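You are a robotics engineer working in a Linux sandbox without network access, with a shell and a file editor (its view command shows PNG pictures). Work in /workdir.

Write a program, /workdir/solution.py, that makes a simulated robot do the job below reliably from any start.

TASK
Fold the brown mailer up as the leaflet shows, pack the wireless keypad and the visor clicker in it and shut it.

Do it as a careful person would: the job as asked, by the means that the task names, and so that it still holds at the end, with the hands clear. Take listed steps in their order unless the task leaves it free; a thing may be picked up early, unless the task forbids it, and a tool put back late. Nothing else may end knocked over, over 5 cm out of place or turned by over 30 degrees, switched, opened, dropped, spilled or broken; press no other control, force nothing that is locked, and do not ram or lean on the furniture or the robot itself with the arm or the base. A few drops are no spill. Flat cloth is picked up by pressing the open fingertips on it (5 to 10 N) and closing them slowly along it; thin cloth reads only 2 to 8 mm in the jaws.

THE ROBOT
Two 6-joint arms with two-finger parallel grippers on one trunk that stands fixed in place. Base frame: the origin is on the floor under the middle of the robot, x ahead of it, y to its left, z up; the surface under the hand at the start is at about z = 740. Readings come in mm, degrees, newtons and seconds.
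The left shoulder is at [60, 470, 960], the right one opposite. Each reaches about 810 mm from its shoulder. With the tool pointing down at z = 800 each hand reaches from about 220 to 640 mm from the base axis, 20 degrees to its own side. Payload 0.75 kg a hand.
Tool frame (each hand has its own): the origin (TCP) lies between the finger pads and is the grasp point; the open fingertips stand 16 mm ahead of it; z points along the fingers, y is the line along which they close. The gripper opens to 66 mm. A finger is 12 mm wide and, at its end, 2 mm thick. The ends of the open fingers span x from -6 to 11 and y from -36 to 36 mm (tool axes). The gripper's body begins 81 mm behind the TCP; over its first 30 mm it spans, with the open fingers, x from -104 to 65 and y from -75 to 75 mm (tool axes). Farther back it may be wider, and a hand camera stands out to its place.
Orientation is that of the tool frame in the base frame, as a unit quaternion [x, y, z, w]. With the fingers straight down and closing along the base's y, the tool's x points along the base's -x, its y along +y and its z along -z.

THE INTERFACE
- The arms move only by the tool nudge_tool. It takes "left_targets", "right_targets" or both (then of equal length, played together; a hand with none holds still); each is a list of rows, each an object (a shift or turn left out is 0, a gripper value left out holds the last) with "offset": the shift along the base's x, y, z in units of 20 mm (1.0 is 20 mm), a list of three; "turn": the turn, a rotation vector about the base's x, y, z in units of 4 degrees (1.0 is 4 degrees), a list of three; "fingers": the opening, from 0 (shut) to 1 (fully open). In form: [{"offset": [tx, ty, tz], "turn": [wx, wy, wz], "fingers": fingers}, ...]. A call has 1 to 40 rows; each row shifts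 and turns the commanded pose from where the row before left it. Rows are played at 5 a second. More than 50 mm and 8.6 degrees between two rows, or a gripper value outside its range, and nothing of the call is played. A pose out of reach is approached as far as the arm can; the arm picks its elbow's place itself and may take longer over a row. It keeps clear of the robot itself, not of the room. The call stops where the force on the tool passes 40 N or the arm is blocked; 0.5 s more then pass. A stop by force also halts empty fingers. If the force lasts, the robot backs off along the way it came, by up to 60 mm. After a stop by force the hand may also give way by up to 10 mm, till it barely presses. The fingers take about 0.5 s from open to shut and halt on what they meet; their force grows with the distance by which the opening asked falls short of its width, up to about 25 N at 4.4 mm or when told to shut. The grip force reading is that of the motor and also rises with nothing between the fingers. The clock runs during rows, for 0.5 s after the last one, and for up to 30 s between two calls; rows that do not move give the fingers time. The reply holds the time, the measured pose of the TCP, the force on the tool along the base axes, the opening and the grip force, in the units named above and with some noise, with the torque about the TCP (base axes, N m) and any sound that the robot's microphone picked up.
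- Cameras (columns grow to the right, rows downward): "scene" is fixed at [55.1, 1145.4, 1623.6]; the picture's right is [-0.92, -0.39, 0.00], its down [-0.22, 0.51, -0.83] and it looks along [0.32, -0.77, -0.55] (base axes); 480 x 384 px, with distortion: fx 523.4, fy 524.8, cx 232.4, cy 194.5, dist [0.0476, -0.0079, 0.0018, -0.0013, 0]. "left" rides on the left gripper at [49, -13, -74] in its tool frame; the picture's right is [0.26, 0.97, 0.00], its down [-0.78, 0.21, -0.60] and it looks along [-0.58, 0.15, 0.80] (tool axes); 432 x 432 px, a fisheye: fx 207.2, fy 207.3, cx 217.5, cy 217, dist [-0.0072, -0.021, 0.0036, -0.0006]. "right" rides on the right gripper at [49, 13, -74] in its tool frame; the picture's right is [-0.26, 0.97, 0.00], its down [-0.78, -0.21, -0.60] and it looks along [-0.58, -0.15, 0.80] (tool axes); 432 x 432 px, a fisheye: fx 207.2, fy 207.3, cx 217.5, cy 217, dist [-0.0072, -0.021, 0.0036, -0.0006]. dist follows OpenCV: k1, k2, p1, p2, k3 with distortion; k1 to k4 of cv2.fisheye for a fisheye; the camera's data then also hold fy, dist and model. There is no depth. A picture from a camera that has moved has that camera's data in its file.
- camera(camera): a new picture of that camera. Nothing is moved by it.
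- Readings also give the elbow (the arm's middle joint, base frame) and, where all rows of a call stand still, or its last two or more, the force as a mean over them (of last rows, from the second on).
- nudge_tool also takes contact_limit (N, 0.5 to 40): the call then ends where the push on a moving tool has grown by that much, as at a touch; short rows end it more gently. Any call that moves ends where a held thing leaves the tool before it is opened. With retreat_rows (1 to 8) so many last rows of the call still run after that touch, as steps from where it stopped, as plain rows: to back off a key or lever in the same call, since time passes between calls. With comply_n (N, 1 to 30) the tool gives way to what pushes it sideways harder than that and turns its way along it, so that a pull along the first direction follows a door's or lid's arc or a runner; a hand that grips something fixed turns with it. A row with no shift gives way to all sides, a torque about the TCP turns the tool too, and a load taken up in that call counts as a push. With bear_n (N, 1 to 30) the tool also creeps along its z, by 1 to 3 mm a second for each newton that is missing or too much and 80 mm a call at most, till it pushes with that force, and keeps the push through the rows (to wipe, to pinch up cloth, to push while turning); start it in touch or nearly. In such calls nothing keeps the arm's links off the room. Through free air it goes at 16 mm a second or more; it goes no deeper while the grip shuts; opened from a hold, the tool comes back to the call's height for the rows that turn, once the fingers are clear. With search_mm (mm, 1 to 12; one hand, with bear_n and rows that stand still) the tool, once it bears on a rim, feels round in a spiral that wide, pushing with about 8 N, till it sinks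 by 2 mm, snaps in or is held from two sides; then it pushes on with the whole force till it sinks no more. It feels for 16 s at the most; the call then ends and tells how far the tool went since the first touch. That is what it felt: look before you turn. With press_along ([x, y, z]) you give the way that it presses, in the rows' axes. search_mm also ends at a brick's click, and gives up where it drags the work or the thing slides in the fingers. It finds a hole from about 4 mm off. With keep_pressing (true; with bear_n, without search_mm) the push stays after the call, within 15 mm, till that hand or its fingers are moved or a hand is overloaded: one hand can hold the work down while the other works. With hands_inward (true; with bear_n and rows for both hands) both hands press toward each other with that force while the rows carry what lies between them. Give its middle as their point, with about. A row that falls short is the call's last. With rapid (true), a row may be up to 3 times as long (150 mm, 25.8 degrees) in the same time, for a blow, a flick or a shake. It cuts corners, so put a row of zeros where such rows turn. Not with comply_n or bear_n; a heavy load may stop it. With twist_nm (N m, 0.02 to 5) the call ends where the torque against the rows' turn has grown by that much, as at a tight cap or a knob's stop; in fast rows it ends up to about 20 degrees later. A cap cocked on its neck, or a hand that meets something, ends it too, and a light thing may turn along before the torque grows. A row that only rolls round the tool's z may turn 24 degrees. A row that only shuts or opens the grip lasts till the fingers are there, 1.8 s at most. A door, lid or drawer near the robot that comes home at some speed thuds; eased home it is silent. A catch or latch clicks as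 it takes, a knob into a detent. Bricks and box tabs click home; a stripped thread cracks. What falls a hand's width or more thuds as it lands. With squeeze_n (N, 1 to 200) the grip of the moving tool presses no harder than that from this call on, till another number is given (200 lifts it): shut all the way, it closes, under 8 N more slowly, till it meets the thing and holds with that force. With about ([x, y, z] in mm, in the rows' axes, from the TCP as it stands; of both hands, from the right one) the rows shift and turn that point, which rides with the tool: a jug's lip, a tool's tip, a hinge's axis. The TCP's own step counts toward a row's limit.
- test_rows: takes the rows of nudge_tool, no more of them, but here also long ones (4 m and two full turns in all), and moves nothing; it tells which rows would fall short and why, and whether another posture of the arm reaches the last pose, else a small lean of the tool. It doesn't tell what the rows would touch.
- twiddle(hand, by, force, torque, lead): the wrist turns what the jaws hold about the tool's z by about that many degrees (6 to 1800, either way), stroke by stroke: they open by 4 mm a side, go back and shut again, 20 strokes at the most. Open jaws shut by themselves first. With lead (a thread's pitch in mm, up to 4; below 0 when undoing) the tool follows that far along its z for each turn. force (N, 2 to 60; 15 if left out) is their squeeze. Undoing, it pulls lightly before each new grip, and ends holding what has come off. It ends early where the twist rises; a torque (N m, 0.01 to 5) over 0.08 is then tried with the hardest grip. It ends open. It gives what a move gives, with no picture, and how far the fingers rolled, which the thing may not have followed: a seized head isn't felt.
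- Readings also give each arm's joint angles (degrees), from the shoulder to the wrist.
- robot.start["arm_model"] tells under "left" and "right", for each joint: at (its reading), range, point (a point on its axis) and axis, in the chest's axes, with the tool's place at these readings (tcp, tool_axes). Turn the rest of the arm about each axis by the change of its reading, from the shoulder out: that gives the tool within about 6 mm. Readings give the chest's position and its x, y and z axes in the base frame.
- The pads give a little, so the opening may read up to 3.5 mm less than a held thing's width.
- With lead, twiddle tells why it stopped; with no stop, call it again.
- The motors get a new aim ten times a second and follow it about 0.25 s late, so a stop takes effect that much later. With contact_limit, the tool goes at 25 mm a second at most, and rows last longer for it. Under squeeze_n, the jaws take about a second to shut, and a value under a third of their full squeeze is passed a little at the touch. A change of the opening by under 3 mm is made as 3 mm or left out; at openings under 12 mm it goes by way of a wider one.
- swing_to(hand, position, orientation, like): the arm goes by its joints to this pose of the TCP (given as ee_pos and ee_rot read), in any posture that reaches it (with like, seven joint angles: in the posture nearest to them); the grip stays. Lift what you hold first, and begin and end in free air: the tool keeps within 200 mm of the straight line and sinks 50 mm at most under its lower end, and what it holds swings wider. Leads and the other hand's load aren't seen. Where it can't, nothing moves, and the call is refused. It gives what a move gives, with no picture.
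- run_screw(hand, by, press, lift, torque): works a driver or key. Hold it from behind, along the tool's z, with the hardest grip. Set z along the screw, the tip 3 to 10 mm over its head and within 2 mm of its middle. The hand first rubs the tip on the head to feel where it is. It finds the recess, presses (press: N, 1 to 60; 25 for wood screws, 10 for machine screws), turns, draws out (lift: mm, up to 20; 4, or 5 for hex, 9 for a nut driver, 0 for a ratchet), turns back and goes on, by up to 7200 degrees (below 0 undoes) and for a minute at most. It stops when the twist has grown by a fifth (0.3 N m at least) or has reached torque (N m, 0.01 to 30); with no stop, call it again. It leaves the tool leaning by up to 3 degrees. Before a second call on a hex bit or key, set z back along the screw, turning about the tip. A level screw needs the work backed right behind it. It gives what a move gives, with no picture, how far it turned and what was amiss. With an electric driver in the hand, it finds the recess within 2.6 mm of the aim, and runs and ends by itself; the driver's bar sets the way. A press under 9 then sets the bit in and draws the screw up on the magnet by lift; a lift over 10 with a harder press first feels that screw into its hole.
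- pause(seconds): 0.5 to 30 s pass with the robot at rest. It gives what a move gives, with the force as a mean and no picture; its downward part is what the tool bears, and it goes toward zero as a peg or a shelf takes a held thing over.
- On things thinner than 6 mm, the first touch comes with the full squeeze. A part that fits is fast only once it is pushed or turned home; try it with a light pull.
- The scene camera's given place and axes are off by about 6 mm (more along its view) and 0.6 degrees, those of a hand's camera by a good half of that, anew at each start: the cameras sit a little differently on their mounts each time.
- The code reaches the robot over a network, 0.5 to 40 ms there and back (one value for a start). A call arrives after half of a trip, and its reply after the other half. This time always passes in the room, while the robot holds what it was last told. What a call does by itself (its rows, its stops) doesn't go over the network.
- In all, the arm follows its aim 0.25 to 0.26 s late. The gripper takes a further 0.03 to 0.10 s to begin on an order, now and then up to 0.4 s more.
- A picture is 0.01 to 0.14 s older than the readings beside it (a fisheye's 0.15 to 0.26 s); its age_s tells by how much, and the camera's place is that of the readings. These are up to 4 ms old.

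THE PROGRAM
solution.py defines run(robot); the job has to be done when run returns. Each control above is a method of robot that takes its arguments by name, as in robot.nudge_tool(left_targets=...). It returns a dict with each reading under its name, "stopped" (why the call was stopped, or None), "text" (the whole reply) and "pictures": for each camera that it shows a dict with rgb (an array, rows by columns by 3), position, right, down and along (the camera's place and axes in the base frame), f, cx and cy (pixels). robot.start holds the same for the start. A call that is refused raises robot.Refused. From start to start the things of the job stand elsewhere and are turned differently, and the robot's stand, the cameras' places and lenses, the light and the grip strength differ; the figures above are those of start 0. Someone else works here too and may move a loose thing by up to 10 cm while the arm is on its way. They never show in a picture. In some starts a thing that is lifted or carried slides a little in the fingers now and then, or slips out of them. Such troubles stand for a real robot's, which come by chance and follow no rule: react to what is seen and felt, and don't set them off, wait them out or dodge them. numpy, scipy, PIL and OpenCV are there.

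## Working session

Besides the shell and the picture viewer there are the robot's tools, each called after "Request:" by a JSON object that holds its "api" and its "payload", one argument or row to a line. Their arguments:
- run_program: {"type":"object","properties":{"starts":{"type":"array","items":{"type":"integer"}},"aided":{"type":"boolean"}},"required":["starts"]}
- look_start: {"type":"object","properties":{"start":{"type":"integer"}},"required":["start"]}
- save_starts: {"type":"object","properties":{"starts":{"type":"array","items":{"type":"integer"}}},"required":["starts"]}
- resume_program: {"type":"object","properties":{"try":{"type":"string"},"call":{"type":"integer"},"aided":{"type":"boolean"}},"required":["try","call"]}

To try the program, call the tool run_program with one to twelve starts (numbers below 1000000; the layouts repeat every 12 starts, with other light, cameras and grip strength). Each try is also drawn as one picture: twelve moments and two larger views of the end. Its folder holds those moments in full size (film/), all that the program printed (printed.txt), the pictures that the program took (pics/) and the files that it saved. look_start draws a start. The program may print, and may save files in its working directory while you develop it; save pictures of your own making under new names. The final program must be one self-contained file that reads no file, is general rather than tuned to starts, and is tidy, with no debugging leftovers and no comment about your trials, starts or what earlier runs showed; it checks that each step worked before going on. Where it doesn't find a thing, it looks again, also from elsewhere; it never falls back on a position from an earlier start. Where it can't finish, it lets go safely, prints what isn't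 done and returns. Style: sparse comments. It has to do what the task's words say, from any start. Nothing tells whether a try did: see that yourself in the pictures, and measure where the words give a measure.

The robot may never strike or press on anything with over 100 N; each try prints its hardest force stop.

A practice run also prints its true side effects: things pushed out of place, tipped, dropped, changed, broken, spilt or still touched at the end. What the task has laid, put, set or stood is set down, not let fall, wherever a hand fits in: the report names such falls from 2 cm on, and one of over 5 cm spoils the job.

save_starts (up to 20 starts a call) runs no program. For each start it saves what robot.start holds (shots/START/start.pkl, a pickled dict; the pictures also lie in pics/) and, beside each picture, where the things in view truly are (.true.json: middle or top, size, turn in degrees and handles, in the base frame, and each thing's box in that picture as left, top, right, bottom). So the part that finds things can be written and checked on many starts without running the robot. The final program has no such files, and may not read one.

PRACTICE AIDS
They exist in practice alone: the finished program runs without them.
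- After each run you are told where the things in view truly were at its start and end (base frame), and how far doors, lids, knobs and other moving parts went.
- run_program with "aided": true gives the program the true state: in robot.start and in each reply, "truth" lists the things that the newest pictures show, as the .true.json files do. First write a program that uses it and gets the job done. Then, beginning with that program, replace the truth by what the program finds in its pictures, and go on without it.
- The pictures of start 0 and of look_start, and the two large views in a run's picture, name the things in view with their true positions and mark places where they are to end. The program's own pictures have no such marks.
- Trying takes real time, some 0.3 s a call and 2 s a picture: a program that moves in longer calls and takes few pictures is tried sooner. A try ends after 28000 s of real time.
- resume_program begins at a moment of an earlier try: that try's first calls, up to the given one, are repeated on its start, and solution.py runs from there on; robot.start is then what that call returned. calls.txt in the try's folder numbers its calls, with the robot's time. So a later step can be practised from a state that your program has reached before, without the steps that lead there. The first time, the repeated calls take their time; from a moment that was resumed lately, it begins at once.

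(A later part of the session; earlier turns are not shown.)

```bash
cd /workdir; cat src/l_fold.py src/m_pack.py src/m_shut.py src/z_run.py
```

```text
# ------------------------------------------------------ folding the walls

# An ear's angle, and the tilt, heading and roll of the finger that pushes it.
EARS = {"right back ear": np.array([(0, 52, 175, 40), (145, 46, 158, 40)], float),
        "right front ear": np.array([(-45, 28, 198, 66), (30, 50, 177, 66)], float)}
CREEP = 8  # seconds for which a crease is held so that it keeps more of its bend


class Builder(Mover):
    """Steps two to five of the leaflet."""

    def wait(self, seconds):
        self.hands.wait(seconds)

    def lift(self, stroke, creases, least):
        """Hooks a flap up till it stays off the table."""
        for _ in range(7):
            self.hook(*stroke)
            self.see(*creases)
            if sum(map(self.angle, creases)) > least:
                return True
        return False

    def back_wall(self):
        H, hand = self.hands, "right"
        self.employ(hand)
        self.hold(55, -30, 43, 89, 38)
        self.see()
        if not self.lift(BACK_HOOK, ["back"], 6):
            raise Trouble("the back wall does not lift")
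        T = fork_pose(0, 66, 146, 44)
        self.reach(hand, shifted(T, 9 * UP), 40 * UP, 66.0)
        H.touch(hand)
        z = max(self.fingertip(hand, -UP)[2], -3) + 1.5
        self.go(hand, [shifted(T, (z + 1) * UP)] + [shifted(fork_pose(0, 66, x, 44), z * UP) for x in (140, 72)], 5)
        for low, high, opening in ((10, 70, 66), (70, 112, 9), (112, 130, 30)):
            H[hand].opening, angles = opening, np.linspace(low, high, 7)
            self.go(hand, [fork_pose(a, opening) for a in angles], 8, [arc_point(0, (0, 1, 0), a + 90, a / 18) for a in angles])
        self.wait(CREEP)
        T = fork_pose(75, 30)
        self.go(hand, [fork_pose(a, 30) for a in (115, 100, 85)] + [T, shifted(T, (0, 12, 0)), shifted(T, (80, 15, 35))])
        self.angles["back"] = 75.0
        self.see("back")
        self.park(hand)
        self.let_go(self.holder)

    def front_wall(self):
        hand, crease, way, stance = "right", (60, -HALF_Y, 0), (0, -1, 0), (-11, -90)
        self.employ(hand)
        self.hold(-50, -8, 43, -9, 228)
        self.see()
        if not self.lift(FRONT_HOOK, ["front"], 15):
            raise Trouble("the front wall does not lift")
        self.let_go(self.holder)
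        self.park(hand)
        self.hold(-15, 33, 30, 37, 140)
        self.see("front")

        def opening(angle):
            return float(np.interp(angle, (100, 130), (66, 30)))

        def shove(angle):
            return shove_pose(crease, way, stance, angle, WALL, min(16, angle / 2.5), 14, opening(angle))

        forth, back = np.linspace(self.angle("front"), 160, 22), np.arange(160, 69, -10)
        self.reach(hand, shifted(shove(forth[0]), (0, -8, 0)), 30 * UP, 66.0)
        self.go(hand, [shove(a) for a in forth], 8, [arc_point(0, way, a + 90, min(a / 20, 6)) for a in forth], [opening(a) for a in forth])
        self.wait(CREEP)
        self.go(hand, [shove(a) for a in back] + [hook_pose(crease, way, stance, 75, 85, pitch=15)], 8, None, [opening(a) for a in back] + [66])
        self.angles.update({"front": 95.0, "left front ear": -40.0, "right front ear": -40.0})
        self.park(hand, self.holder)
        self.see("front", "back", "left front ear", "right front ear")

    def ear(self, name):
        hand, table, now = self.worker, EARS[name], self.mirrored(self.angles)
        place = 123, (76.5 if "back" in name else -76.5)

        def push(angle, *change):
            R = lean(*np.add([np.interp(angle, table[:, 0], column) for column in table.T[1:]], change))
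            return behind({**now, name: angle}, name, place, R)

        def face(angle):
            return unfold(np.eye(4), {**now, name: angle})[name][:3, 2]

        first = self.angle(name)
        change = self.choose(hand, stances((0, -8, -16, 8), (0, -10, 10), (0, -20, 20, -45)),
                             lambda *c: [(push(a, *c), {name: a}) for a in (first, 50, 100, 142)], 0.0, [name], 1.0)
        self.reach(hand, shifted(push(first, *change), -7 * face(first)), np.array([18, 0, 28]) - 3 * face(first))
        angles = np.linspace(first, 142, 18)
        self.go(hand, [push(a, *change) for a in angles], 8, [face(a) * max(a, 0) / 45 for a in angles])
        self.wait(CREEP)
        self.go(hand, [push(a, *change) for a in np.linspace(142, 65, 8)] + [shifted(push(65, *change), (25, 0, 25))])
        self.angles[self.named(name)] = 84.0
        self.see(name, name.split()[1])

    def ears(self, hand):
        self.park(*HANDS)
        self.employ(hand)
        self.hold(-18, -15, 24, 0, 177, 20)
        self.see()
        for name in EARS:
            self.ear(name)

    @property
    def side(self):
        return [self.angle(name) for name in SIDE_CREASES]

    def curl_side(self):
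        """Raises the side's outer wall and gives its top a bend."""
        H, hand = self.hands, self.worker
        self.lift(SIDE_HOOK, SIDE_CREASES, 12)
        rows = [row_at(RAISE, u) for u in np.linspace(0.3 + np.clip((sum(self.side) - 12) / 34, 0, 1), 4, 16)]
        stance = self.choose(hand, stances((0, 10, -10), (90, -90)), lambda *s: [(curl_pose(*row, None, *s), side_angles(row)) for row in rows[::5]]
                             + [(curl_pose(*row, 15, *s), side_angles(row)) for row in CURL], 0.0, SIDE_CREASES, 1.0)
        T = curl_pose(*self.side, 30, None, *stance)
        self.reach(hand, shifted(T, (8, 0, 0)), (10, 0, 30))
        self.go(hand, [T] + [curl_pose(*row, None, *stance) for row in rows], 6)
        self.wait(4)
        poses = [curl_pose(*row_at(RAISE, u), None, *stance) for u in np.linspace(4, 1.7, 8)]
        self.go(hand, poses + [shifted(poses[-1], (25, 0, 0))])
        self.angles.update(self.mirrored(side_angles((48, 2, 15))))
        self.see(*SIDE_CREASES)
        self.reach(hand, shifted(curl_pose(*self.side, 48, 15, *stance), -6 * inner_face(self.side)), (45, 0, 10))
        rows = [row_at(CURL, u) for u in np.linspace(max(0.1, (self.side[0] - 50) / 40), 4, 17)]
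        self.go(hand, [curl_pose(*row, 15, *stance) for row in rows], 4, [inner_face(row) * (4 if i < 4 else 9) for i, row in enumerate(rows)])
        self.wait(CREEP)
        T = self.planned(H[hand].target)
        self.go(hand, [shifted(T, (12, 0, 12)), shifted(T, (60, 0, 25))], 5)
        self.angles.update(self.mirrored(side_angles((50, 40, 15))))

    def hold_upright(self):
        """Holds the mailer by its far back ear, which also pulls the back wall upright."""
        H, hand, R, first = self.hands, self.holder, lean(58, 15, 0), self.angle("back")
        T = ear_press_pose(first, R)
        self.reach(hand, shifted(T, 6 * UP), (-10, 0, 25))
        H.touch(hand)
        sunk = (at(self.planned(H[hand].T), TIP) - at(T, TIP))[2] * UP
        self.go(hand, [shifted(ear_press_pose(a, R), sunk) for a in np.linspace(first, 88, 8)], 4, [-f * UP for f in np.linspace(6, 9, 8)])
        self.angles["back"] = 90.0

    def roll_side(self):
        """Rolls the inner wall over the ears and pinches it to the outer one."""
        H, hand = self.hands, self.worker
        T, opening = roll_pose(*self.side, 14, 40)
        self.reach(hand, shifted(T, -8 * inner_face(self.side)), 15 * UP - 20 * inner_face(self.side), opening)
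        self.go(hand, [T])
        marks = [min(np.interp(sum(self.side) + 15, ROLL[:, :3].sum(1), np.arange(len(ROLL))), 1.9), 2, 3, 5]
        for low, high in zip(marks, marks[1:]):
            poses, openings = zip(*[roll_pose(*row_at(ROLL, u)) for u in np.linspace(low, high, int((high - low) * 4) + 2)[1:]])
            self.go(hand, poses, 6, None, openings)
            if high == 5:
                self.wait(CREEP)
            self.snap(f'u{high}')  # DEV
        T, wide = poses[-1], openings[-1]
        out = T[:3, 1] * np.sign(T[0, 1])
        T = shifted(T, UP * np.clip((at(H[hand].T, TIP) - at(H[hand].target, TIP))[2], -3, 8))
        for openings in (np.linspace(wide, 22, 4)[1:], (18, 14, 11)):
            self.go(hand, [shifted(T, out * (wide - o) / 2) for o in openings], 3, None, openings)
            self.snap('close')  # DEV
        H.grip(hand, 0.0)

    def seat_side(self, clicks):
        """Pushes the pinched wall down till its tabs click into their slots."""
        H, hand = self.hands, self.worker
        T = self.planned(H[hand].T)
        for squeeze, newtons in ((10, 20), (14, 29), (200, 29), (7, 16)):
            self.snap('seat')  # DEV
            if H.clicks > clicks:
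                break
            H.grip(hand, 0.0, squeeze_n=squeeze)
            self.wait(1)
            H.press(hand, newtons)
            self.wait(2)
            self.snap(f'S{squeeze} N{newtons}')  # DEV
            H.press(hand, 0)
        H.grip(hand, 40.0, squeeze_n=200)
        self.go(hand, [shifted(T, 65 * UP)])

    def side_wall(self, hand, first):
        H = self.hands
        self.employ(hand)
        if not first:
            self.hold(-23, -9, 11, 53, 143, 20)
            self.see()
        self.curl_side()
        self.park(hand, self.holder)
        self.see(*SIDE_CREASES, "back", "front")
        if first:
            self.hold_upright()
        else:
            self.bear(self.holder, tip_at(np.array([-76.0, 0, 66]), lean(45, 0, -90)), 12, (-10, 0, 15))
        clicks = H.clicks
        self.roll_side()
        self.seat_side(clicks)
        self.angles.update(self.mirrored(side_angles((90, 80, 100))))
        self.see(*SIDE_CREASES)
        if sum(self.side) < 260:
            raise Trouble(f"the {hand} side wall does not lock")
        self.bear(hand, tip_at(np.array([76.0, 0, 67]), lean(45, 180, 90)), 15, (10, 0, 15))
        H.press(hand, 28)
        self.wait(1)
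        self.angles.update(self.mirrored(side_angles((90, 90, 90))))
        self.park(hand, self.holder)
        self.see("back", "front")


# ----------------------------------------------------------------- packing
# The upright lid leaves room for the hand only if it leans to the front and sets an item down toward the back.

# An item's middle, its slant, the height of its lower edge, and how far to the right of its middle it is held.
PACKING = {"clicker": (-36, 10, 18.5, 6, 0), "keypad": (8, 30, 26, 3, 12)}


def packing_pose(name, hand):
    (x, y, slant, lift, _), half = PACKING[name], ITEMS[name][0][0] / 2
    return pose((x, y - half, CARD + lift), rot(0, slant)) @ pose((0, half, 0), rot(2, 90 * SIDE[hand]))


def nudge_pose(x, y, z):
    """The shut fingers inside the box, turned so that the hand clears both the lid and the front wall."""
    return tip_at(np.array([x, y, z]), lean(np.interp(y, (-20, 50), (6, 35)), 90, 180))


class Packer(Builder):
    """Putting the items into the box."""

    def put_in(self, name):
        H, start = self.hands, self.whereabouts(name)
        hand = min(HANDS, key=lambda h: norm(start[:3, 3] - shoulder(h)))
        along, out = -SIDE[hand] * PACKING[name][4], rot(0, PACKING[name][2]) @ UP
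        self.pick(name, [hand], stances((0, 180), (0, 12, -12), (0, 8, -8), (along,), (8.0,)))
        grip = inv(H[hand].load[0][1])
        pitch = heading((-grip[2, 2], grip[2, 0]))
        T = packing_pose(name, hand) @ grip_pose(name, 0, self.last_shape[1], 0, along, 8.0)
        if not self.carry(hand, name, self.M @ shifted(T, 85 * out)):
            return hand
        H.settle(hand, 2.0, 3)
        self.see()
        H.move(hand, self.M @ shifted(T, 22 * out), 8)
        H.settle(hand, 1.0, 3)
        H.move(hand, self.M @ T, 4)
        self.snap('down', [hand, OTHER[hand], 'scene'])  # DEV
        H.grip(hand, ITEMS[name][0][0] + 4.0)
        H[hand].load = []
        H.move(hand, self.M @ shifted(T, 25 * out), 5)
        H.move(hand, self.M @ shifted(T, 85 * out))
        H.grip(hand, 66.0)
        return hand

    def see_inside(self, name, hand):
        self.see()
        place = find_item(name, [self.hands.look(hand)], self.M[:2, 3], 90, CARD)
        return None if place is None else inv(self.M) @ shifted(on_table(*place), CARD * UP)

    def push_forward(self, hand, place):
        """Shoves the clicker to the front wall with the shut fingers."""
        self.employ(hand)
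        x, y = SIDE[hand] * place[0, 3], place[1, 3]

        first = min(y + 37, 48)
        self.reach(hand, nudge_pose(x, first, 28), rot(0, 32) @ (0, 0, 60))
        self.go(hand, [nudge_pose(x, first, 12)] + [nudge_pose(x, y, 11) for y in np.linspace(first - 8, -3, 6)], 4)
        self.snap('pushed', [hand, OTHER[hand], 'scene'])  # DEV
        self.go(hand, [nudge_pose(x, 4, 20), nudge_pose(x, 0, 95)])

    def push_back(self, hand, place):
        """Shoves the keypad to the back wall."""
        self.employ(hand)
        x, y = SIDE[hand] * max(place[0, 3], 18), place[1, 3] - 37
        self.reach(hand, nudge_pose(x, y, 28), 60 * UP)
        self.go(hand, [nudge_pose(x, y, 11), nudge_pose(x, 3, 11)], 4)
        self.go(hand, [nudge_pose(x, -4, 20), nudge_pose(x, -8, 95)])


# ------------------------------------------- the wings, the tuck and the lid

def twist_pose(lid, tuck, slant, r=27.0, depth=25.0):
    """The right hand, coming from the side, with the tuck between its fingers."""
    F = unfold(np.eye(4), {"back": 90, "lid": lid, "tuck": tuck})["tuck"]
    return F @ tip_at(np.array([72 - depth, 227 + r, CARD / 2]), aim((-cos(slant), -sin(slant), 0), (0, 0, -1)))


# The lid's and the tuck's angle, and how far the tool leans from the line that halves their corner.
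CLOSE = np.array([(0, 65, 46), (5, 90, 28), (12, 112, 9), (35, 114, 3), (58, 114, 0), (67, 109, 0)], float)


def tip_corner(R):
    return np.array([8.0 if R[2, 0] < 0 else -3.0, 0, 16])


def corner_pose(lid, tuck, skew, pitch, roll, r=33.0, x=8.0):
    """The pose and opening astride the tuck's crease, with one fingertip on the tuck and the other toward the lid."""
    F, slant = unfold(np.eye(4), {"back": 90, "lid": lid, "tuck": tuck}), rot(0, lid + tuck / 2 - 90 + skew)
    tip, face, R = at(F["tuck"], (x, 227 + r, 0)), F["lid"][:3, 2], slant @ lean(pitch, 180, roll)
    opening = min((F["lid"][:3, 3] - tip) @ face / (slant[:, 1] @ face) + max(112 - tuck - lid / 2, 0) / 2, 66)
    return tip_at(tip + slant[:, 1] * opening / 2, R, tip_corner(R)), opening


def lid_pose(lid, slant, pitch, roll, r, x=8.0):
    """The open hand with its rear fingertip on the lid."""
    R = rot(0, slant) @ lean(pitch, 180, roll)
    tip = at(unfold(np.eye(4), {"back": 90, "lid": lid})["lid"], (x, 117.5 + r, 0))
    return tip_at(tip - rot(0, slant)[:, 1] * 33, R, tip_corner(R))


class Shutter(Packer):
    """Steps six and seven of the leaflet."""

    def hold_box(self, hand):
        self.park(*HANDS)
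        self.employ(hand)
        self.hold(*{"right": (19, -11, 12, 68, 160), "left": (-30, -16, 4, 90, 180)}[hand], 18)

    def tuck(self):
        H, hand, top = self.hands, self.worker, 120
        self.see("lid", "tuck")
        lid, first = self.angle("lid"), self.angle("tuck")
        slant, = self.choose(hand, stances((25, 18, 32, 10)), lambda s: [(twist_pose(0, a, s), {"tuck": a}) for a in (first, 60, top)], 3.0, ["tuck"])
        T = twist_pose(lid, first, slant)
        self.reach(hand, T @ pose((0, 0, -42)), (15, 0, 0), 40.0)
        self.go(hand, [T])
        print('  tuck grip', H.grip(hand, 0.0))  # DEV
        self.go(hand, [twist_pose(lid * (1 - t), first + t * (top - first), slant) for t in np.linspace(0.1, 1, 14)])
        self.snap('twisted')  # DEV
        self.wait(CREEP)
        self.go(hand, [twist_pose(0, a, slant) for a in np.linspace(top, 68, 7)])
        H.grip(hand, 30.0)
        self.go(hand, [twist_pose(0, 68, slant) @ pose((0, 0, -55))])
        self.angles.update(lid=0.0, tuck=64.0)
        self.see("lid", "tuck")

    def wing(self):
        hand, name, top = self.worker, "right wing", 158
        now, first = self.mirrored(self.angles), self.angle(name)

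        def push(angle, *change):
            R = lean(*np.add((75, 200 - 48 * angle / top, 56), change))
            return behind({**now, name: angle}, name, (118, 166), R)

        def face(angle):
            return unfold(np.eye(4), {**now, name: angle})[name][:3, 2]

        change = self.choose(hand, stances((0, -10, 8), (0, -10, 10), (0, -30, 30)),
                             lambda *c: [(push(a, *c), {name: a}) for a in (first, 50, 100, top)], 0.0, [name], 1.0)
        self.reach(hand, shifted(push(first, *change), -9 * face(first)), np.array([30, 0, 0]) - 3 * face(first))
        angles = np.linspace(first, top, 20)
        for part in (angles[:7], angles[7:13], angles[13:]):
            self.go(hand, [push(a, *change) for a in part], 8, [face(a) * min(a / 15, 4) for a in part])
            self.snap('wing')  # DEV
        self.wait(CREEP)
        self.go(hand, [push(a, *change) for a in np.linspace(top, 70, 9)] + [shifted(push(70, *change), (30, 0, 0))])
        self.angles[self.named(name)] = 90.0
        self.see(name, "lid")

    def shut(self):
        H, hand = self.hands, "right"
        self.employ(hand)
        table = CLOSE.copy()
        table[0, :2] = self.angle("lid"), self.angle("tuck")
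        rows = [row_at(table, u) for u in np.linspace(0, 5, 26)]
        stance = self.choose(hand, stances((20, 30, 12), (0, 180)), lambda *s: [(corner_pose(*row, *s)[0], {"lid": row[0], "tuck": row[1]}) for row in rows[::5]],
                             44.0, ["lid", "tuck"], 0.0)
        poses, openings = zip(*[corner_pose(*row, *stance) for row in rows])
        self.reach(hand, shifted(poses[0], 8 * UP), 20 * UP, 66.0)
        for a, b in ((0, 6), (6, 11), (11, 16), (16, 21), (21, 26)):
            self.go(hand, poses[a:b], 6, None, openings[a:b])
            self.snap('shut', ['left', 'scene'])  # DEV
        lid, slant = rows[-1][0], rows[-1][0] + rows[-1][1] / 2 - 90
        F = unfold(np.eye(4), {"back": 90, "lid": lid})["lid"]
        r = at(inv(F) @ poses[-1], tip_corner(poses[-1][:3, :3]))[1] - 117.5 - openings[-1] / 2 * cos(90 - rows[-1][1] / 2 + 0) * 0
        r = at(inv(F), at(poses[-1], tip_corner(poses[-1][:3, :3])) + rot(0, slant)[:, 1] * openings[-1] / 2)[1] - 117.5
        steps = np.linspace(0.2, 1, 5)
        wide = openings[-1] + steps * (66 - openings[-1])
        self.go(hand, [shifted(lid_pose(lid + 2 * t, slant * (1 - t), *stance, r), rot(0, slant * (1 - t))[:, 1] * (66 - w) / 2) for t, w in zip(steps, wide)], 6, None, wide)
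        self.snap('handed', ['left', 'scene'])  # DEV
        angles = np.linspace(lid + 4, 91, 8)
        self.go(hand, [lid_pose(a, 0, *stance, r) for a in angles], 5, [-8 * UP * (a - lid) / 24 for a in angles])
        self.snap('pressed', ['left', 'scene'])  # DEV
        self.wait(12)
        self.let_go(hand)
        self.snap('let go', ['left', 'scene'])  # DEV


class Job(Shutter):
    def steps(self):
        return [("find the things", self.survey),
                ("bring the mailer within reach", self.make_room),
                ("raise the back wall", self.back_wall),
                ("raise the front wall", self.front_wall),
                ("turn the left ears in", self.ears, "left"),
                ("turn the right ears in", self.ears, "right"),
                ("roll the right side wall in", self.side_wall, "right", True),
                ("roll the left side wall in", self.side_wall, "left", False)]
```

```bash
cd /workdir; cat src/k_move.py dev/harness.py dev/x.py dev/e10.py
```

```text
# ------------------------------------------- moving the blank and the items

SPOT = np.array([388.0, -22.0, -91.0])  # where both arms reach all of the blank's flaps
OUTLINE = RIM_POINT[::3]
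SLIDE_POINTS = (125, 0), (70, -10), (112, 85), (100, 178), (40, 175)
BARE_SPOT = {"clicker": -11.0, "keypad": 42.0}  # where, along its top, an item has no keys
BACK_HOOK = (104, HALF_Y, 0), (0, 1, 0), 58, 44, (0, -90)
FRONT_HOOK = (-22, -HALF_Y, 0), (0, -1, 0), 61, 58, (0, -90)
SIDE_HOOK = (153, 0, 0), (1, 0, 0), 62, 50, (0, 90)


def low_hand_points():
    """Where the hands come close to the table while they fold."""
    poses = [fork_pose(0, 66, x, 44) for x in (150, 110, 72)]
    poses += [hook_pose(crease, way, stance, 0, length + 12) for crease, way, length, _, stance in (BACK_HOOK, FRONT_HOOK, SIDE_HOOK)]
    P = np.vstack([surface(hand_parts(T, 66)) for T in poses])
    P = P[P[:, 2] < 27] * (1, 1, 0)
    return np.vstack([P, P[np.abs(P[:, 1]) < 50] * (-1, 1, 1)])


def outward(hand, point, tilt, swivel=0.0, roll=0.0):
    """The tool, leaning away from its shoulder."""
    return lean(tilt, heading(point - shoulder(hand)) + swivel * SIDE[hand], roll * SIDE[hand])


def grip_pose(name, flip, pitch, cant=0.0, along=0.0, depth=11.0):
    """The tool across an item's width, in the item's frame."""
    R = rot(1, cant) @ rot(2, 90 + flip) @ DOWN @ rot(1, pitch)
    return tip_at(rot(2, flip) @ (0, along, ITEMS[name][0][2] - depth), R)


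class Mover(Watcher):
    """Making room to work."""

    def on_top(self, points):
        return depth_in(self.table, points[..., :2])

    def work_spot(self):
        """The place near the ideal one that is best for the leaflet and the table's edges."""
        leaflet = self.obstacles["leaflet"][1]
        elbowroom = np.array([(x, 135, 110) for x in range(-330, 331, 30)])
        crease, way, length, top, stance = BACK_HOOK
        farthest = hook_pose(crease, way, stance, top, length + 7)

        def cost(shift):
            M = on_table(*(SPOT + shift))
            card, hands = LEAFLET.gap(leaflet, at(M, OUTLINE)), LEAFLET.gap(leaflet, at(M, elbowroom))
            walls = self.on_top(at(M, [(-84, 0, 0), (84, 0, 0), (0, -40, 0)])).min()
            fork = self.on_top(at(M, (150, 100, 0)))
            q = self.hands["right"].solve(M @ farthest)
            elbow = 0 if q is None else q[2]
            short = np.maximum([(20 - card) / 4, (10 - hands) / 18, (45 - walls) / 15, (30 - fork) / 15, (36 - elbow) / 5], 0)
            return (short ** 2).sum() + (np.divide(shift, (13, 28, 2.5)) ** 2).sum()

        return on_table(*(SPOT + min(product(range(-18, 15, 4), range(-24, 43, 6), (-4, -2, 0, 2)), key=cost)))

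    def slide_path(self, target):
        """Places of the blank on its way to a target, clear of the leaflet and well on the table."""
        leaflet, ts = self.obstacles["leaflet"][1], np.linspace(0, 1, 17)

        def path(bulge):
            return [shifted(between(self.M, target, t), sin(180 * t) * bulge) for t in ts]

        def cost(bulge):
            places = path(bulge)[1:-1]
            gap = min(LEAFLET.gap(leaflet, at(M, OUTLINE)) for M in places)
            support = min(self.on_top(at(M, (0, 30, 0))) for M in places)
            return norm(bulge) + 8 * max(15 - gap, 0) + 3 * max(60 - support, 0)

        return path(min((rot(2, a) @ (r, 0, 0) for r in (0, 20, 40, 70) for a in range(0, 360, 45)), key=cost))

    def slide(self, path):
        """Drags the flat blank with a fingertip of each hand."""
        H, places, offers = self.hands, path[::4], {}
        self.employ("right")
        for h in HANDS:
            room, offers[h] = self.room(h, []), []
            for xy, tilt, swivel, roll in stances(SLIDE_POINTS, (20, 33, 45), (0, 35), (0, 30, -30)):
                point = np.array([SIDE[h] * xy[0], xy[1], CARD])
                R = outward(h, at(places[2], point), tilt, swivel, roll)
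                poses = [tip_against(at(M, point), -UP, R) for M in places]
                if min(self.on_top(at(M, point)) for M in places) > 15 and all(H[h].solve(T, 5) is not None for T in poses):
                    parts = [arm_parts(H[h], H[h].solve(T), 0) for T in poses]
                    if min(map(room, parts)) > 8 and abs(R[2, 1]) < 0.5:
                        offers[h].append((point, R, parts))
        for pair in stances(*[range(len(offers[h])) for h in HANDS]):
            (a, _, left), (b, _, right) = grips = [offers[h][i] for h, i in zip(HANDS, pair)]
            if norm(a - b) > 160 and all(gap_between(A, B) > 20 for A, B in zip(left, right)):
                break
        else:
            raise Trouble("the hands cannot slide the mailer")
        print('slide', a, b, pair)  # DEV
        for h, (point, R, _) in zip(HANDS, grips):
            self.bear(h, self.planned(tip_against(at(self.M, point), -UP, R)), 15)
        start = {h: H[h].target for h in HANDS}
        steps = [between(A, B, t) for A, B in zip(path, path[1:]) for t in (0.5, 1)]
        tips = {h: np.array([at(M @ inv(self.M) @ start[h], TIP) for M in [self.M] + steps]) for h in HANDS}
        H.run({h: H.joint_path(h, [tip_at(tip, start[h][:3, :3]) for tip in tips[h][1:]]) for h in HANDS}, 2,
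              {h: 6 * unit(np.diff(tips[h], axis=0)) - 15 * UP for h in HANDS})
        print('  slid', [at(H[h].T, TIP) - tips[h][-1] for h in HANDS])  # DEV
        self.M = path[-1]
        for h in HANDS:
            self.let_go(h)
        self.park(*HANDS)

    def make_room(self):
        """Brings the blank to where it can be folded, setting aside what lies in the way."""
        target = self.work_spot()
        print('spot', target[:2, 3], round(heading(target[:, 0]), 1))  # DEV
        for tries in range(8):
            self.see_blank()
            miss = inv(target) @ self.M
            there = max(norm(miss[:2, 3]) / 7, abs(heading(miss[:, 0])) / 2) < max(1, tries / 2.5)
            path = [self.M] if there else self.slide_path(target)
            if not self.clear(path):
                if there:
                    return
                self.slide(path)
        raise Trouble("the mailer cannot be brought within reach")

    def clear(self, path):
        """Sets aside the items that the blank or the hands would meet. Returns whether there were any."""
        busy = np.vstack([card_points(unfold(M, {}))[::2] for M in path] + [at(path[-1], low_hand_points())])
        busy[:, 2], views, moved = TABLE + 5, [self.hands.look(h) for h in HANDS], False
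        for name in ITEMS:
            place = find_item(name, views, self.whereabouts(name)[:2, 3])
            if place is not None:
                self.note(name, place)
            if BLOCKS[name].gap(self.whereabouts(name), busy) < 9:
                self.set_aside(name, busy)
                moved = True
        return moved

    def grips(self, name, place, hand, shapes):
        """The ways in which a hand can take an item that lies at a place."""
        arm, room, card = self.hands[hand], self.room(hand), card_points(self.frames())
        for shape in shapes:
            T = place @ grip_pose(name, *shape)
            q, above = arm.solve(T, 5), arm.solve(shifted(T, 65 * UP), 4)
            if q is not None and above is not None and q[2] > 20:
                parts = arm_parts(arm, q, 66)
                if min(room(parts), gap_to(parts[2:], card), gap_to(parts[:2], card)) > 3:
                    yield shape

    def pick(self, name, hands, shapes):
        """Lifts an item off the table. Returns the hand and the shape of its grip."""
        H, width = self.hands, ITEMS[name][0][0]
        for _ in range(8):
            place = self.whereabouts(name)
            del self.obstacles[name]
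            hand, shape = next(((h, shape) for h in hands for shape in self.grips(name, place, h, shapes)), (None, None))
            self.obstacles[name] = BLOCKS[name], place
            if hand is None:
                self.draw_near(name, hands[0])
                continue
            H.grip(hand, 66.0)
            self.travel(hand, H[hand].solve(shifted(place @ grip_pose(name, *shape), 65 * UP)))
            H.settle(hand, 3.0, 2)
            self.note(name, find_item(name, [H.look(hand)], place[:2, 3]))
            now = self.obstacles.get(name, (None, None))[1]
            if now is None or norm((now - place)[:2, 3]) > 12 or abs(heading((inv(place) @ now)[:, 0])) > 8:
                continue
            T = now @ grip_pose(name, *shape)
            H.move(hand, shifted(T, 22 * UP))
            H.settle(hand, 1.5, 3)
            H.move(hand, T, 6)
            H.settle(hand, 1.5, 2)
            H.grip(hand, 0.0)
            H.move(hand, shifted(T, 12 * UP), 6)
            if abs(H[hand].width + 1.5 - width) < 4.5:
                H[hand].load = [(self.obstacles.pop(name)[0], inv(grip_pose(name, shape[0], shape[1], 0, *shape[3:])))]
                self.last_shape = shape
                return hand, shape
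            H.move(hand, T, 6)
            H.grip(hand, 66.0)
            H.move(hand, shifted(T, 50 * UP))
        raise Trouble(f"the {name} cannot be picked up")

    def carry(self, hand, name, T):
        """Takes a held item to a pose of the tool. Returns whether it is still held."""
        H = self.hands
        H.move(hand, shifted(H[hand].target, 25 * UP), 8)
        self.travel(hand, H.joint_path(hand, [T])[0])
        if H.grip(hand, 0.0) < ITEMS[name][0][0] - 8:
            H[hand].load = []
        return bool(H[hand].load)

    def set_aside(self, name, busy):
        H, start = self.hands, self.whereabouts(name)
        nearest = min(HANDS, key=lambda h: norm(start[:3, 3] - shoulder(h)))
        hand, shape = self.pick(name, [nearest], stances((0, 180), (0, 12, -12, 24, -24), (0, 8, -8)))
        block, others = BLOCKS[name], surface(list(self.obstacles.values()))
        busy, spots = np.vstack([busy, card_points(self.frames())]), []
        for x, y, yaw in product(range(230, 680, 12), range(-500, 600, 12), range(0, 180, 30)):
            place = on_table(x, y, yaw)
            if norm(place[:2, 3] - shoulder(hand)[:2]) < 560 and self.on_top(place[:3, 3]) > 32:
                gap = min(block.gap(place, busy[norm(busy - place[:3, 3], axis=1) < 95]), block.gap(place, others) - 10)
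                if gap > 9:
                    overhang = max(-self.on_top(at(place, block.points)).min(), -20)
                    spots.append((norm(place[:2, 3] - start[:2, 3]) - 9 * gap + 5 * overhang, (x, y, yaw)))
        shapes = [(flip, shape[1], 0) for flip in (0, 180)]
        spot, shape = next(((spot, shape) for _, spot in sorted(spots) for shape in self.bare_grips(name, on_table(*spot), hand, shapes)),
                           (None, shape))
        T = H[hand].target if spot is None else on_table(*spot) @ grip_pose(name, *shape)
        print('aside', name, spot, shape)  # DEV
        if spot is None or self.carry(hand, name, shifted(T, 30 * UP)):
            H.move(hand, shifted(T, 5 * UP), 6)
            H.touch(hand)
            self.release(hand, 66.0)
            H.move(hand, shifted(T, 50 * UP))
            self.note(name, spot)
        self.park(hand)

    def bare_grips(self, name, place, hand, shapes):
        load, self.hands[hand].load = self.hands[hand].load, []
        found = list(self.grips(name, place, hand, shapes))
        self.hands[hand].load = load
        return found

    def release(self, hand, opening):
        self.hands.press(hand, 0)
        self.hands.grip(hand, opening)
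        self.hands[hand].load = []

    def draw_near(self, name, hand):
        """Drags an item by its top to where a hand can take it."""
        H, place, block = self.hands, self.whereabouts(name), BLOCKS[name]
        point, start = at(place, (0, BARE_SPOT[name], block.high[2])), place[:3, 3]
        del self.obstacles[name]
        things = np.vstack([surface(list(self.obstacles.values())), card_points(self.frames())])
        shapes = stances((0, 180), (0, 12, -12))
        for r, way in product(range(40, 260, 20), range(0, 360, 15)):
            step = rot(2, way) @ (r, 0, 0)
            if (self.on_top(start + step) > 45 and all(block.gap(shifted(place, t * step), things) > 12 for t in (0.3, 0.6, 1))
                    and all(any(self.grips(name, shifted(place, t * step) @ pose(R=rot(2, a)), hand, shapes)) for t, a in ((0.8, 0), (1, 15), (1, -15)))):
                break
        else:
            raise Trouble(f"the {name} is out of reach")

        def plan(*stance):
            return [(self.planned(tip_against(point + t * step, -UP, outward(hand, point, *stance))), {}) for t in (0, 0.5, 1)]

        first, _, last = plan(*self.choose(hand, stances((30, 42, 54, 62), (0, 25, -25), (0, 25, -25)), plan, enough=12))
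        print('draw', name, step)  # DEV
        self.bear(hand, first[0], 5)
        H.move(hand, shifted(H[hand].target, step), 8)
        self.let_go(hand)
        self.obstacles[name] = block, shifted(place, step)
# ---- dev harness
import os, pickle, threading, time, sys, builtins, traceback
np.set_printoptions(precision=1, suppress=True, linewidth=200)
ODDS = 30
LOG = None
def print(*a, loud=False, **k):
    if LOG is None or loud: builtins.print(*a, **k)
    if LOG is not None: builtins.print(*a, file=LOG, flush=True, **k)
class Spy:
    """wraps the robot: watchdog, call count, truth, picture log"""
    def __init__(s, robot):
        s.r = robot; s.start = robot.start; s.Refused = robot.Refused; s.n = 0; s.truth = {}; s.t = time.time(); s.log = []; s.last = robot.start; s.odd = 0
        s.note(robot.start)
        def dog():
            while True:
                time.sleep(5)
                if time.time() - s.t > 400: builtins.print('WATCHDOG', flush=True); os._exit(3)
        threading.Thread(target=dog, daemon=True).start()
    def note(s, r):
        for t in r.get('truth', []) or []: s.truth[t['name'].replace('brown mailer ', '')] = dict(t, call=s.n)
    def __getattr__(s, name):
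        def f(**kw):
            try: r = getattr(s.r, name)(**kw)
            except s.Refused as e: print(f'  [{s.n}] REFUSED', str(e)[:200]); raise
            s.n += 1; s.t = time.time(); s.note(r); assert s.n < 6000
            if name != 'camera' and name != 'test_rows':
                s.last = r
                with open('forces.txt', 'a') as g: g.write(f"{s.n} {r['time']:.0f} {name[:5]} {''.join(h[0] for h in HANDS if h + '_targets' in kw)} " + ' | '.join(f"{np.array(r[h + '_ee_pos'])} F {np.array(r[h + '_ft_force'])} {norm(r[h + '_ft_force']):.0f} w {r[h + '_grip_width']}" for h in HANDS) + ' ' + '>'.join(f.name for f in traceback.extract_stack()[-6:-1]) + '\n')
                odd = [l for l in r['text'].split('\n') if l.split(':')[0].replace(' ', '_') not in KNOWN and 'joints allow' not in l and 'stops so far' not in l]
                if odd: print(f'  [{s.n}] ODD', '; '.join(odd)[:170]); s.odd += bool(r['stopped']); assert s.odd < ODDS, 'too odd'
            return r
        return f
    def M(s):
        m = s.truth['brown mailer']; return on_table(*m['centre'][:2], m['yaw'])
    def angles(s, since=-99):
        return {SHORT(k): t['now'] for k, t in s.truth.items() if 'now' in t and t['call'] > since}
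    def brief(s):
        if 'brown mailer' not in s.truth: return ''
        m = s.truth['brown mailer']
        now = {'box': f"{m['centre'][0]:.0f},{m['centre'][1]:.0f},{m['yaw']:.0f}", **{ABBR(SHORT(k)): round(t['now']) for k, t in sorted(s.truth.items()) if 'now' in t}}
        old = s.__dict__.get('shown', {}); s.shown = now
        return (f"TILT {m['tilt']} " if m.get('tilt') else '') + ' '.join(f'{k}={v}' for k, v in now.items() if v != old.get(k, 0))
def SHORT(k): return k.replace(' wall top', ' top').replace(' wall', '').replace('lid wing', 'wing').replace(' flap', '')
def ABBR(k): return k.replace('left ', 'L').replace('right ', 'R').replace('front ear', 'fe').replace('back ear', 'be')
KNOWN = {'time', 'chest_position', 'chest_axes'} | {h + '_' + k for h in HANDS for k in ('ee_pos', 'ee_rot', 'ft_force', 'moment', 'grip_width', 'finger_force', 'joint_angles', 'elbow', 'mean_force')}
def state(W, h, tip=TIP):
    a = W.hands[h]; Mi = inv(W.frame)
    return f"{h[0]} tip {at(Mi @ a.T, tip)} aim {at(Mi @ a.target, tip)} F {Mi[:3,:3] @ a.force} w {a.width}"
def caller(depth=2): return sys._getframe(depth).f_code.co_name
class Dev(Job):
    G = None; TRUE = True
    def keep(self, V, tag, **kw):
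        R = self.hands.robot; aided = 'brown mailer' in R.truth
        if self.G is None and aided: self.G = self.M @ inv(R.M())
        rec = dict(tag=tag, n=R.n, views=[(v.camera, v.n, v.T) for v in V], M=self.M, angles=dict(self.angles), worker=self.worker, true=R.angles(R.n - len(V)), stale=R.angles(), trueM=self.G @ R.M() if aided else None,
                   arms={h: (self.hands[h].q, self.hands[h].width, self.hands[h].error) for h in HANDS}, items={k: R.truth[k] for k in ('wireless keypad', 'visor clicker') if k in R.truth}, G=self.G, **kw)
        with open('sees.pkl', 'ab') as f: pickle.dump(rec, f)
        return rec
    def views(self, *a):
        V = super().views(*a); self.seen = V
        for i, v in enumerate(V): v.n = self.hands.robot.n - len(V) + 1 + i
        return V
    def snap(self, tag, cams=None):
        H = self.hands; V = [H.look(c) for c in cams or (self.worker, 'scene')]
        for i, v in enumerate(V):
            v.n = H.robot.n - len(V) + 1 + i
            if v.camera == 'scene' and self.scene is not None: v.T = self.scene
        self.keep(V, tag, free=()); print(f'[{H.robot.n}] {tag}:', H.robot.brief(), '|', state(self, self.worker)); mark(self)
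    def see(self, *free, **kw):
        R = self.hands.robot
        if not self.TRUE:
            before = self.M, dict(self.angles); out = super().see(*free, **kw); now = self.M, self.angles
            self.M, self.angles = before; rec = self.keep(self.seen, caller(), free=[self.named(n) for n in free]); self.M, self.angles = now
            off = {ABBR(k): round(self.angles.get(k, 0) - a) for k, a in rec['true'].items() if abs(self.angles.get(k, 0) - a) > 7}
            D = np.eye(4) if rec['trueM'] is None else inv(rec['trueM']) @ self.M
            print(f'[{R.n}] {caller()}:', R.brief(), '| saw', ' '.join(f'{ABBR(self.named(n))}={self.angle(n):.0f}' for n in free), f'OFF {off}' if off else '', f'fit {D[:2,3]} {heading(D[:,0]):.1f}' if norm(D[:2,3]) > 3.5 or abs(heading(D[:,0])) > 1.5 else '')
            mark(self); return out
        V = self.views(); rec = self.keep(V, caller(), free=[self.named(n) for n in free])
        self.angles.update(rec['true']); miss = [n for n in rec['free'] if n not in rec['true']]
        self.M, _, share = fit_mailer(V, self.M, self.angles); D = inv(rec['trueM']) @ self.M
        print(f'[{R.n}] {caller()}:', R.brief(), f'| unseen {miss}' if miss else '', f'| fit {D[:2,3]} {heading(D[:,0]):.1f} {share:.2f}' if norm(D[:2,3]) > 3.5 or abs(heading(D[:,0])) > 1.5 else '')
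        assert R.truth['brown mailer'].get('tilt', 0) < 25, 'box tipped'
        if norm(D[:2, 3]) > 9: print('  RESET M'); self.M = rec['trueM']
        mark(self)
    def see_blank(self):
        super().see_blank(); R = self.hands.robot
        if 'brown mailer' in R.truth: self.G = self.M @ inv(R.M())
def mark(W, name=None):
    R = W.hands.robot; n = R.n + W.base; os.makedirs('m', exist_ok=True)
    d = {k: v for k, v in W.__dict__.items() if k not in ('hands', 'obstacles', 'seen', 'base')}
    pickle.dump(dict(arms={h: {k: v for k, v in W.hands[h].__dict__.items() if k != 'load'} for h in HANDS}, n=n, world=d, obstacles={k: v[1] for k, v in W.obstacles.items()}, truth=R.truth, clicks=W.hands.clicks), open(f'm/{n}.pkl', 'wb'))
    if name: print(f'MARK {name} call {n} t {R.last["time"]:.0f} cpu {time.process_time():.0f}')
def begin(robot, path=None, quiet=True, cls=None):
    global LOG
    if quiet: LOG = open('log.txt', 'w')
    R = Spy(robot); H = Hands(R); W = (cls or Dev)(H); W.base = 0
    import re; W.start = int((re.findall(r'start(\d+)', os.getcwd()) or [-1])[-1]); print(os.getcwd())
    if path:
        C = pickle.load(open(path, 'rb')); W.base = C['n']; W.__dict__.update(C['world']); H.clicks = C['clicks']
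        for h in HANDS: H[h].__dict__.update(C['arms'][h]); H[h].lag = np.clip(H[h].lag, LAG - 1.2, LAG + 1.2)
        W.obstacles = {k: (BLOCKS.get(k, ROUND_LEAFLET), T) for k, T in C['obstacles'].items()}
        R.truth = {k: dict(t, call=-9) for k, t in C['truth'].items()}; R.n = W.base; W.base = 0
    return R, H, W
def play(W, first=0, last=99):
    R = W.hands.robot
    for k, (what, step, *args) in enumerate(W.steps()):
        if first <= k <= last:
            try: step(*args)
            except Exception as e:
                print(traceback.format_exc()[-900:]); print(f'FAILED step {k} {what} at call {R.n + W.base}: {e!r} in', [f.name for f in traceback.extract_tb(e.__traceback__)][1:], loud=True)
                try: W.snap('failed')
                except Exception: pass
                return False
            mark(W, str(k))
    print(f'done, t {R.last["time"]:.0f} cpu {time.process_time():.0f} stops {R.odd}', loud=True); return True
def inbox(W, name):
    R = W.hands.robot; t = R.truth[{'clicker': 'visor clicker', 'keypad': 'wireless keypad'}[name]]
    return at(inv(R.M()), t['centre']), round(wrap(t['yaw'] - R.truth['brown mailer']['yaw'])), t.get('tilt'), t['call']
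def run(robot):
    R,H,W=begin(robot)
    k=W.start if W.start>=0 else int(abs(robot.start['left_ee_pos'][0])*10)
    W.FAST=k%2==1;W.WAIT=(3,5)[k//2%2];print('variant',W.FAST,W.WAIT)
    play(W)
def run(robot):
    R,H,W=begin(robot,'/workdir/runs/057_start12/m/817.pkl',quiet=False)
    W.push_back('right',W.contents['keypad']); H.grip('right',66); W.see(); print(inbox(W,'keypad'),inbox(W,'clicker'))
    W.contents={n:pose(inbox(W,n)[0]*(1,1,0)+3*UP,rot(2,inbox(W,n)[1])) for n in ITEMS}
    W.hold_box('right'); W.tuck(); W.wing()
    W.hold_box('left'); W.see(); W.wing(); W.park(*HANDS); W.see(); mark(W,'wings')
    W.shut(); W.park('right'); W.wait(20); W.see()
```

```bash
cd /workdir; cat src/i_find.py; cat dev/off.py; cat dev/pp.py; nproc; free -g
```

```text
# ------------------------------------------------ finding things on the table

CELL = 4.0
GRID_X, GRID_Y = np.arange(40, 1100, CELL), np.arange(-720, 900, CELL)
GRID = np.stack(np.meshgrid(GRID_X, GRID_Y, [TABLE], indexing="ij"), -1)[:, :, 0]
LEAFLET = Solid((0, -210, 210, -97, 97), (265, -210, 210, -3, 3), step=20.0)
ROUND_LEAFLET = Solid((0, -218, 218, -105, 105), (273, -218, 218, -9, 9), step=20.0)

# Size, and the print on the top face as patches of (x, y, width, length, grey).
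ITEMS = {"clicker": ((40, 72, 17), [(0, 0, 39, 71, 0.25), (0, 21.5, 27, 12.5, 0.9), (0, 5, 27, 12.5, 0.9), (0, -23, 26, 4, 0.55)]),
         "keypad": ((46, 114, 18), [(0, 0, 46, 114, 1.0), (0, -39, 35, 12, 0.42)]
                    + [(x, y, 10, 11, 0.48) for x in (-12.5, 0, 12.5) for y in (26.5, 11.5, -3.5, -18.5)])}


def from_above(view, layer, points, dark=0.36):
    """A layer of a picture at points in the room, and where the picture shows them."""
    pixels = view.project(points)
    steep = unit(view.T[:3, 3] - points)[..., 2] > 0.3
    return view.sample(layer, pixels), view.inside(pixels, 6) & steep & (view.sample(view.light, pixels) > dark * view.white)


def patch(x, y, radius, cell, z=0.0):
    steps = np.arange(-radius, radius + 0.1, cell)
    return np.stack(np.meshgrid(x + steps, y + steps, [TABLE + z], indexing="ij"), -1)[:, :, 0]


def correlate(image, kernel):
    return cv2.filter2D(image.astype(np.float32), -1, kernel.astype(np.float32), borderType=cv2.BORDER_CONSTANT)


def middle_value(layers, seen):
    """The median over the pictures that show each point, and how many do."""
    count = np.sum(seen, 0)
    ranked = np.sort(np.where(seen, layers, 1e6), 0)
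    low, high = [np.take_along_axis(ranked, np.maximum(k, 0)[None], 0)[0] for k in ((count - 1) // 2, count // 2)]
    return (low + high) / 2 * (count > 0), count


def guess_blank(view):
    """The place at which the flat blank best covers what is brown in a picture."""
    warm, seen = from_above(view, view.warm, GRID[::2, ::2])
    brown = np.where(seen, np.clip((warm - np.percentile(warm[seen], 30)) / 0.06 - 1, -1, 1), 0)
    best = (-np.inf, None)
    for yaw in range(-180, 180, 5):
        shape = np.zeros((81, 81), np.uint8)
        for _, _, _, outline in PANELS.values():
            cv2.fillConvexPoly(shape, (outline @ rot(2, yaw)[:2, :2].T / (2 * CELL) + 40.5)[:, ::-1].astype(int), 1)
        kernel = 1.7 * shape - 0.7 * cv2.dilate(shape, np.ones((7, 7)))
        score = correlate(brown, kernel) * (norm(GRID[::2, ::2, :2], axis=2) < 650)
        i, j = np.unravel_index(score.argmax(), score.shape)
        best = max(best, (score[i, j] / np.abs(kernel).sum(), (GRID_X[2 * i], GRID_Y[2 * j], yaw)))
    return best


def off_blank(M, points):
    """How far points lie outside the flat blank."""
    xy = at(inv(M), points)[..., :2]
    return -np.max([depth_in(outline, xy) for _, _, _, outline in PANELS.values()], 0)


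def find_table(views, M):
    """The outline of the table top, and the place of the leaflet that takes a bite out of it."""
    away, tints, seens = off_blank(M, GRID), [], []
    for view in views:
        tint, seen = from_above(view, np.log(view.smooth + 5) @ np.float32([1, -1.5, 0.5]), GRID)
        ring = seen & (away > 12) & (away < 60)
        if ring.sum() > 200:
            tints.append(tint - np.median(tint[ring]))
            seens.append(seen)
    tint, count = middle_value(tints, seens)
    free = cv2.morphologyEx(((np.abs(tint) < 0.026) & (count > 0)).astype(np.uint8), cv2.MORPH_OPEN, np.ones((5, 5)))
    labels = cv2.connectedComponents(free)[1]
    free = np.isin(labels, labels[(away < 30) & (labels > 0)])
    corners = GRID[free][:, :2]
    outline = corners[ConvexHull(corners).vertices]
    free |= away < 10
    bite = ~free & (depth_in(outline, GRID[..., :2]) > 12)
    best, window = (-np.inf, None), patch(0, 0, 260, CELL)
    for yaw in np.arange(-180, 0, 1.5):
        out = (np.abs(window @ rot(2, yaw))[..., :2] - LEAFLET.high[:2]).max(-1)
        score = correlate(bite, out < 0) + correlate(free, np.where(out < 0, -1.0, out < 20))
        i, j = np.unravel_index(score.argmax(), score.shape)
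        best = max(best, (score[i, j], (GRID_X[i], GRID_Y[j], yaw)))
    return outline, on_table(*best[1])


def printed(name, xy, blur):
    """The grey of an item's top face, and of the table round it."""
    grey = np.full(xy.shape[:-1], 0.6)
    for x, y, w, h, tone in ITEMS[name][1]:
        share = np.clip(0.5 - (np.abs(xy - (x, y)) - (w / 2, h / 2)) / (2 * blur), 0, 1).prod(-1)
        grey += share * (tone - grey)
    return grey


def likeness(name, view, place, cell=1.5):
    """How well a picture shows an item's top face at a place (x, y, yaw, height)."""
    w, h, _ = ITEMS[name][0]
    P = np.stack(np.meshgrid(np.arange(-w / 2, w / 2 + 0.1, cell), np.arange(-h / 2, h / 2 + 0.1, cell), [place[3]]), -1)[:, :, 0]
    light, seen = from_above(view, view.light, at(on_table(*place[:3]), P), 0)
    return np.corrcoef(light.ravel(), printed(name, P[..., :2], 1.8).ravel())[0, 1] if seen.all() and light.std() > 1 else 0.0


def seek_item(name, views, points):
    """The best matches for an item, either way round, in a grid of points at the height of its top."""
    cell, (w, h, _) = points[1, 0, 0] - points[0, 0, 0], ITEMS[name][0]
    layers, seens = zip(*[from_above(view, view.light / view.white, points, 0.12) for view in views])
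    light, count = middle_value(layers, seens)
    found, window = [], patch(0, 0, 72, cell)
    for yaw in range(-180, 180, 8):
        xy = (window @ rot(2, yaw))[..., :2]
        mask = (np.abs(xy) < (w / 2 + 6, h / 2 + 6)).all(-1)
        kernel = printed(name, xy, cell)
        kernel = unit(((kernel - kernel[mask].mean()) * mask).ravel()).reshape(mask.shape)
        spread = correlate(light ** 2, mask) - correlate(light, mask) ** 2 / mask.sum()
        score = correlate(light, kernel) / np.sqrt(np.abs(spread) + 1e-3 * mask.sum()) * (count > 0)
        i, j = np.unravel_index(score.argmax(), score.shape)
        found.append((score[i, j], (*points[i, j, :2], yaw)))
    best = max(found)[1]
    return best, max(f for f in found if abs(wrap(f[1][2] - best[2])) > 90)[1]


def find_item(name, views, around=None, radius=150, raised=0.0):
    """An item's place (x, y, yaw) on the table, or None."""
    z, fits = ITEMS[name][0][2] + raised, []
    for first in seek_item(name, views, GRID + z * UP if around is None else patch(*around[:2], radius, 2.5, z)):
        scores = np.array([likeness(name, view, (*first, z), 3) for view in views])
        best = [views[k] for k in np.argsort(-scores)[:3] if scores[k] >= min(0.8 * scores.max(), scores.max())]
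        fits.append(minimize(lambda x: -np.mean([likeness(name, view, (*x, z)) for view in best]), first, method="Nelder-Mead",
                             options={"initial_simplex": first + 3 * np.tri(4, 3, -1), "xatol": 0.2, "fatol": 0.002}))
    fit = min(fits, key=lambda fit: fit.fun)
    print('item', name, fit.x, [float(round(-f.fun, 2)) for f in fits])  # DEV
    return fit.x if -fit.fun > 0.72 else None
import sys;sys.path.insert(0,'/workdir/dev')
exec(open('/workdir/dev/lib.py').read());exec(open('/workdir/dev/harness.py').read())
class Fake:
    start=pickle.load(open('/workdir/shots/55/start.pkl','rb'));Refused=Exception
H=Hands(Fake);W=Folder(H);W.M=on_table(370,-25,-90)
for h in HANDS: H[h].goal=PARK.copy()
def put(h,T,opening=0):
    H[h].goal=H[h].solve(W.placed(T),3);H[h].opening=opening;assert H[h].goal is not None
def detail(h,steps,opening=0,touch=()):
    room=W.room(h)
    for T,st in steps:
        q=H[h].solve(W.placed(T),3)
        if q is None: print(st,'unreachable',H[h].postures(W.placed(T))[:1]);continue
        P=arm_parts(H[h],q,opening);F=W.frames(**st)
        g={n:(gap_to(P[:2],at(F[n],CARD_POINTS[n])),gap_to(P[2:],at(F[n],CARD_POINTS[n]))) for n in PANELS}
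        print({ABBR(k):round(v) for k,v in st.items()},'room %.0f'%room(P),'q',q.round(),' '.join(f'{ABBR(n)}:{a:.0f}/{b:.0f}' for n,(a,b) in g.items() if min(a,b)<14))
def rank(h,options,plan,opening=0,touch=(),n=8):
    room=W.room(h);r=sorted([(W.rate(h,plan(o),opening,touch,room),i,o) for i,o in enumerate(options)],key=lambda t:(-t[0],t[1]))
    print(h,' '.join(f'{o}:{g:.0f}' for g,i,o in r[:n]));return r[0][2]
from itertools import product
from scipy.optimize import differential_evolution as de
W.M=on_table(378,-25,-90)
def hold_pose(x,y,t,hd,ro,z=3.): return tip_against(np.array([x,y,z]),-UP,lean(t,hd,ro))
def design(bounds,make,holder='left',it=20,pop=8,cost=lambda v:0,cap=16):
    """make(v) -> (holder pose, holder touch, [(steps, opening, touch)...])"""
    h=OTHER[holder]
    def score(v,show=False):
        T,ht,strokes=make(v);H[h].goal=PARK;g=30
        if T is not None:
            states=[(T,st) for steps,_,_ in strokes for _,st in steps]
            g=W.rate(holder,states,0,ht)
            if show: detail(holder,[states[0],states[-1]])
            if g<-50: return 100
            put(holder,T)
        else: H[holder].goal=PARK
        for steps,w,touch in strokes:
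            g=min(g,W.rate(h,steps,w,touch))
            if show: detail(h,steps,w)
        return -max(min(g,cap+.1*(g-cap)),-90)+cost(v)
    r=de(score,bounds,maxiter=it,popsize=pop,seed=1,polish=False,tol=0);print('best',r.x.round(),round(-r.fun,1));score(r.x,True);return r.x
def load(path,cls=None):
    global H,W
    R,H,W=begin(Fake,path,quiet=False,cls=cls);return W
def here(h,opening=None):
    detail(h,[(W.planned(H[h].target),{})],H[h].opening if opening is None else opening)
import sys,glob
from PIL import Image,ImageDraw
# pp.py run start name... : side by side
d=glob.glob(f'/workdir/runs/{int(sys.argv[1]):03d}_start{sys.argv[2]}')[0]
fs=[f for n in sys.argv[3:] for f in sorted(glob.glob(f'{d}/pics/{n}*.png'))]
cols=min(len(fs),4);S=Image.new('RGB',(480*cols,432*((len(fs)+cols-1)//cols)))
for k,f in enumerate(fs):
    i=Image.open(f).convert('RGB');ImageDraw.Draw(i).text((3,3),f.split('/')[-1],fill=(255,255,0));S.paste(i,(480*(k%cols),432*(k//cols)))
S.save('/workdir/v/a.png')
2
               total        used        free      shared  buff/cache   available
Mem:               3           0           3           0           0           3
Swap:              0           0           0
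```

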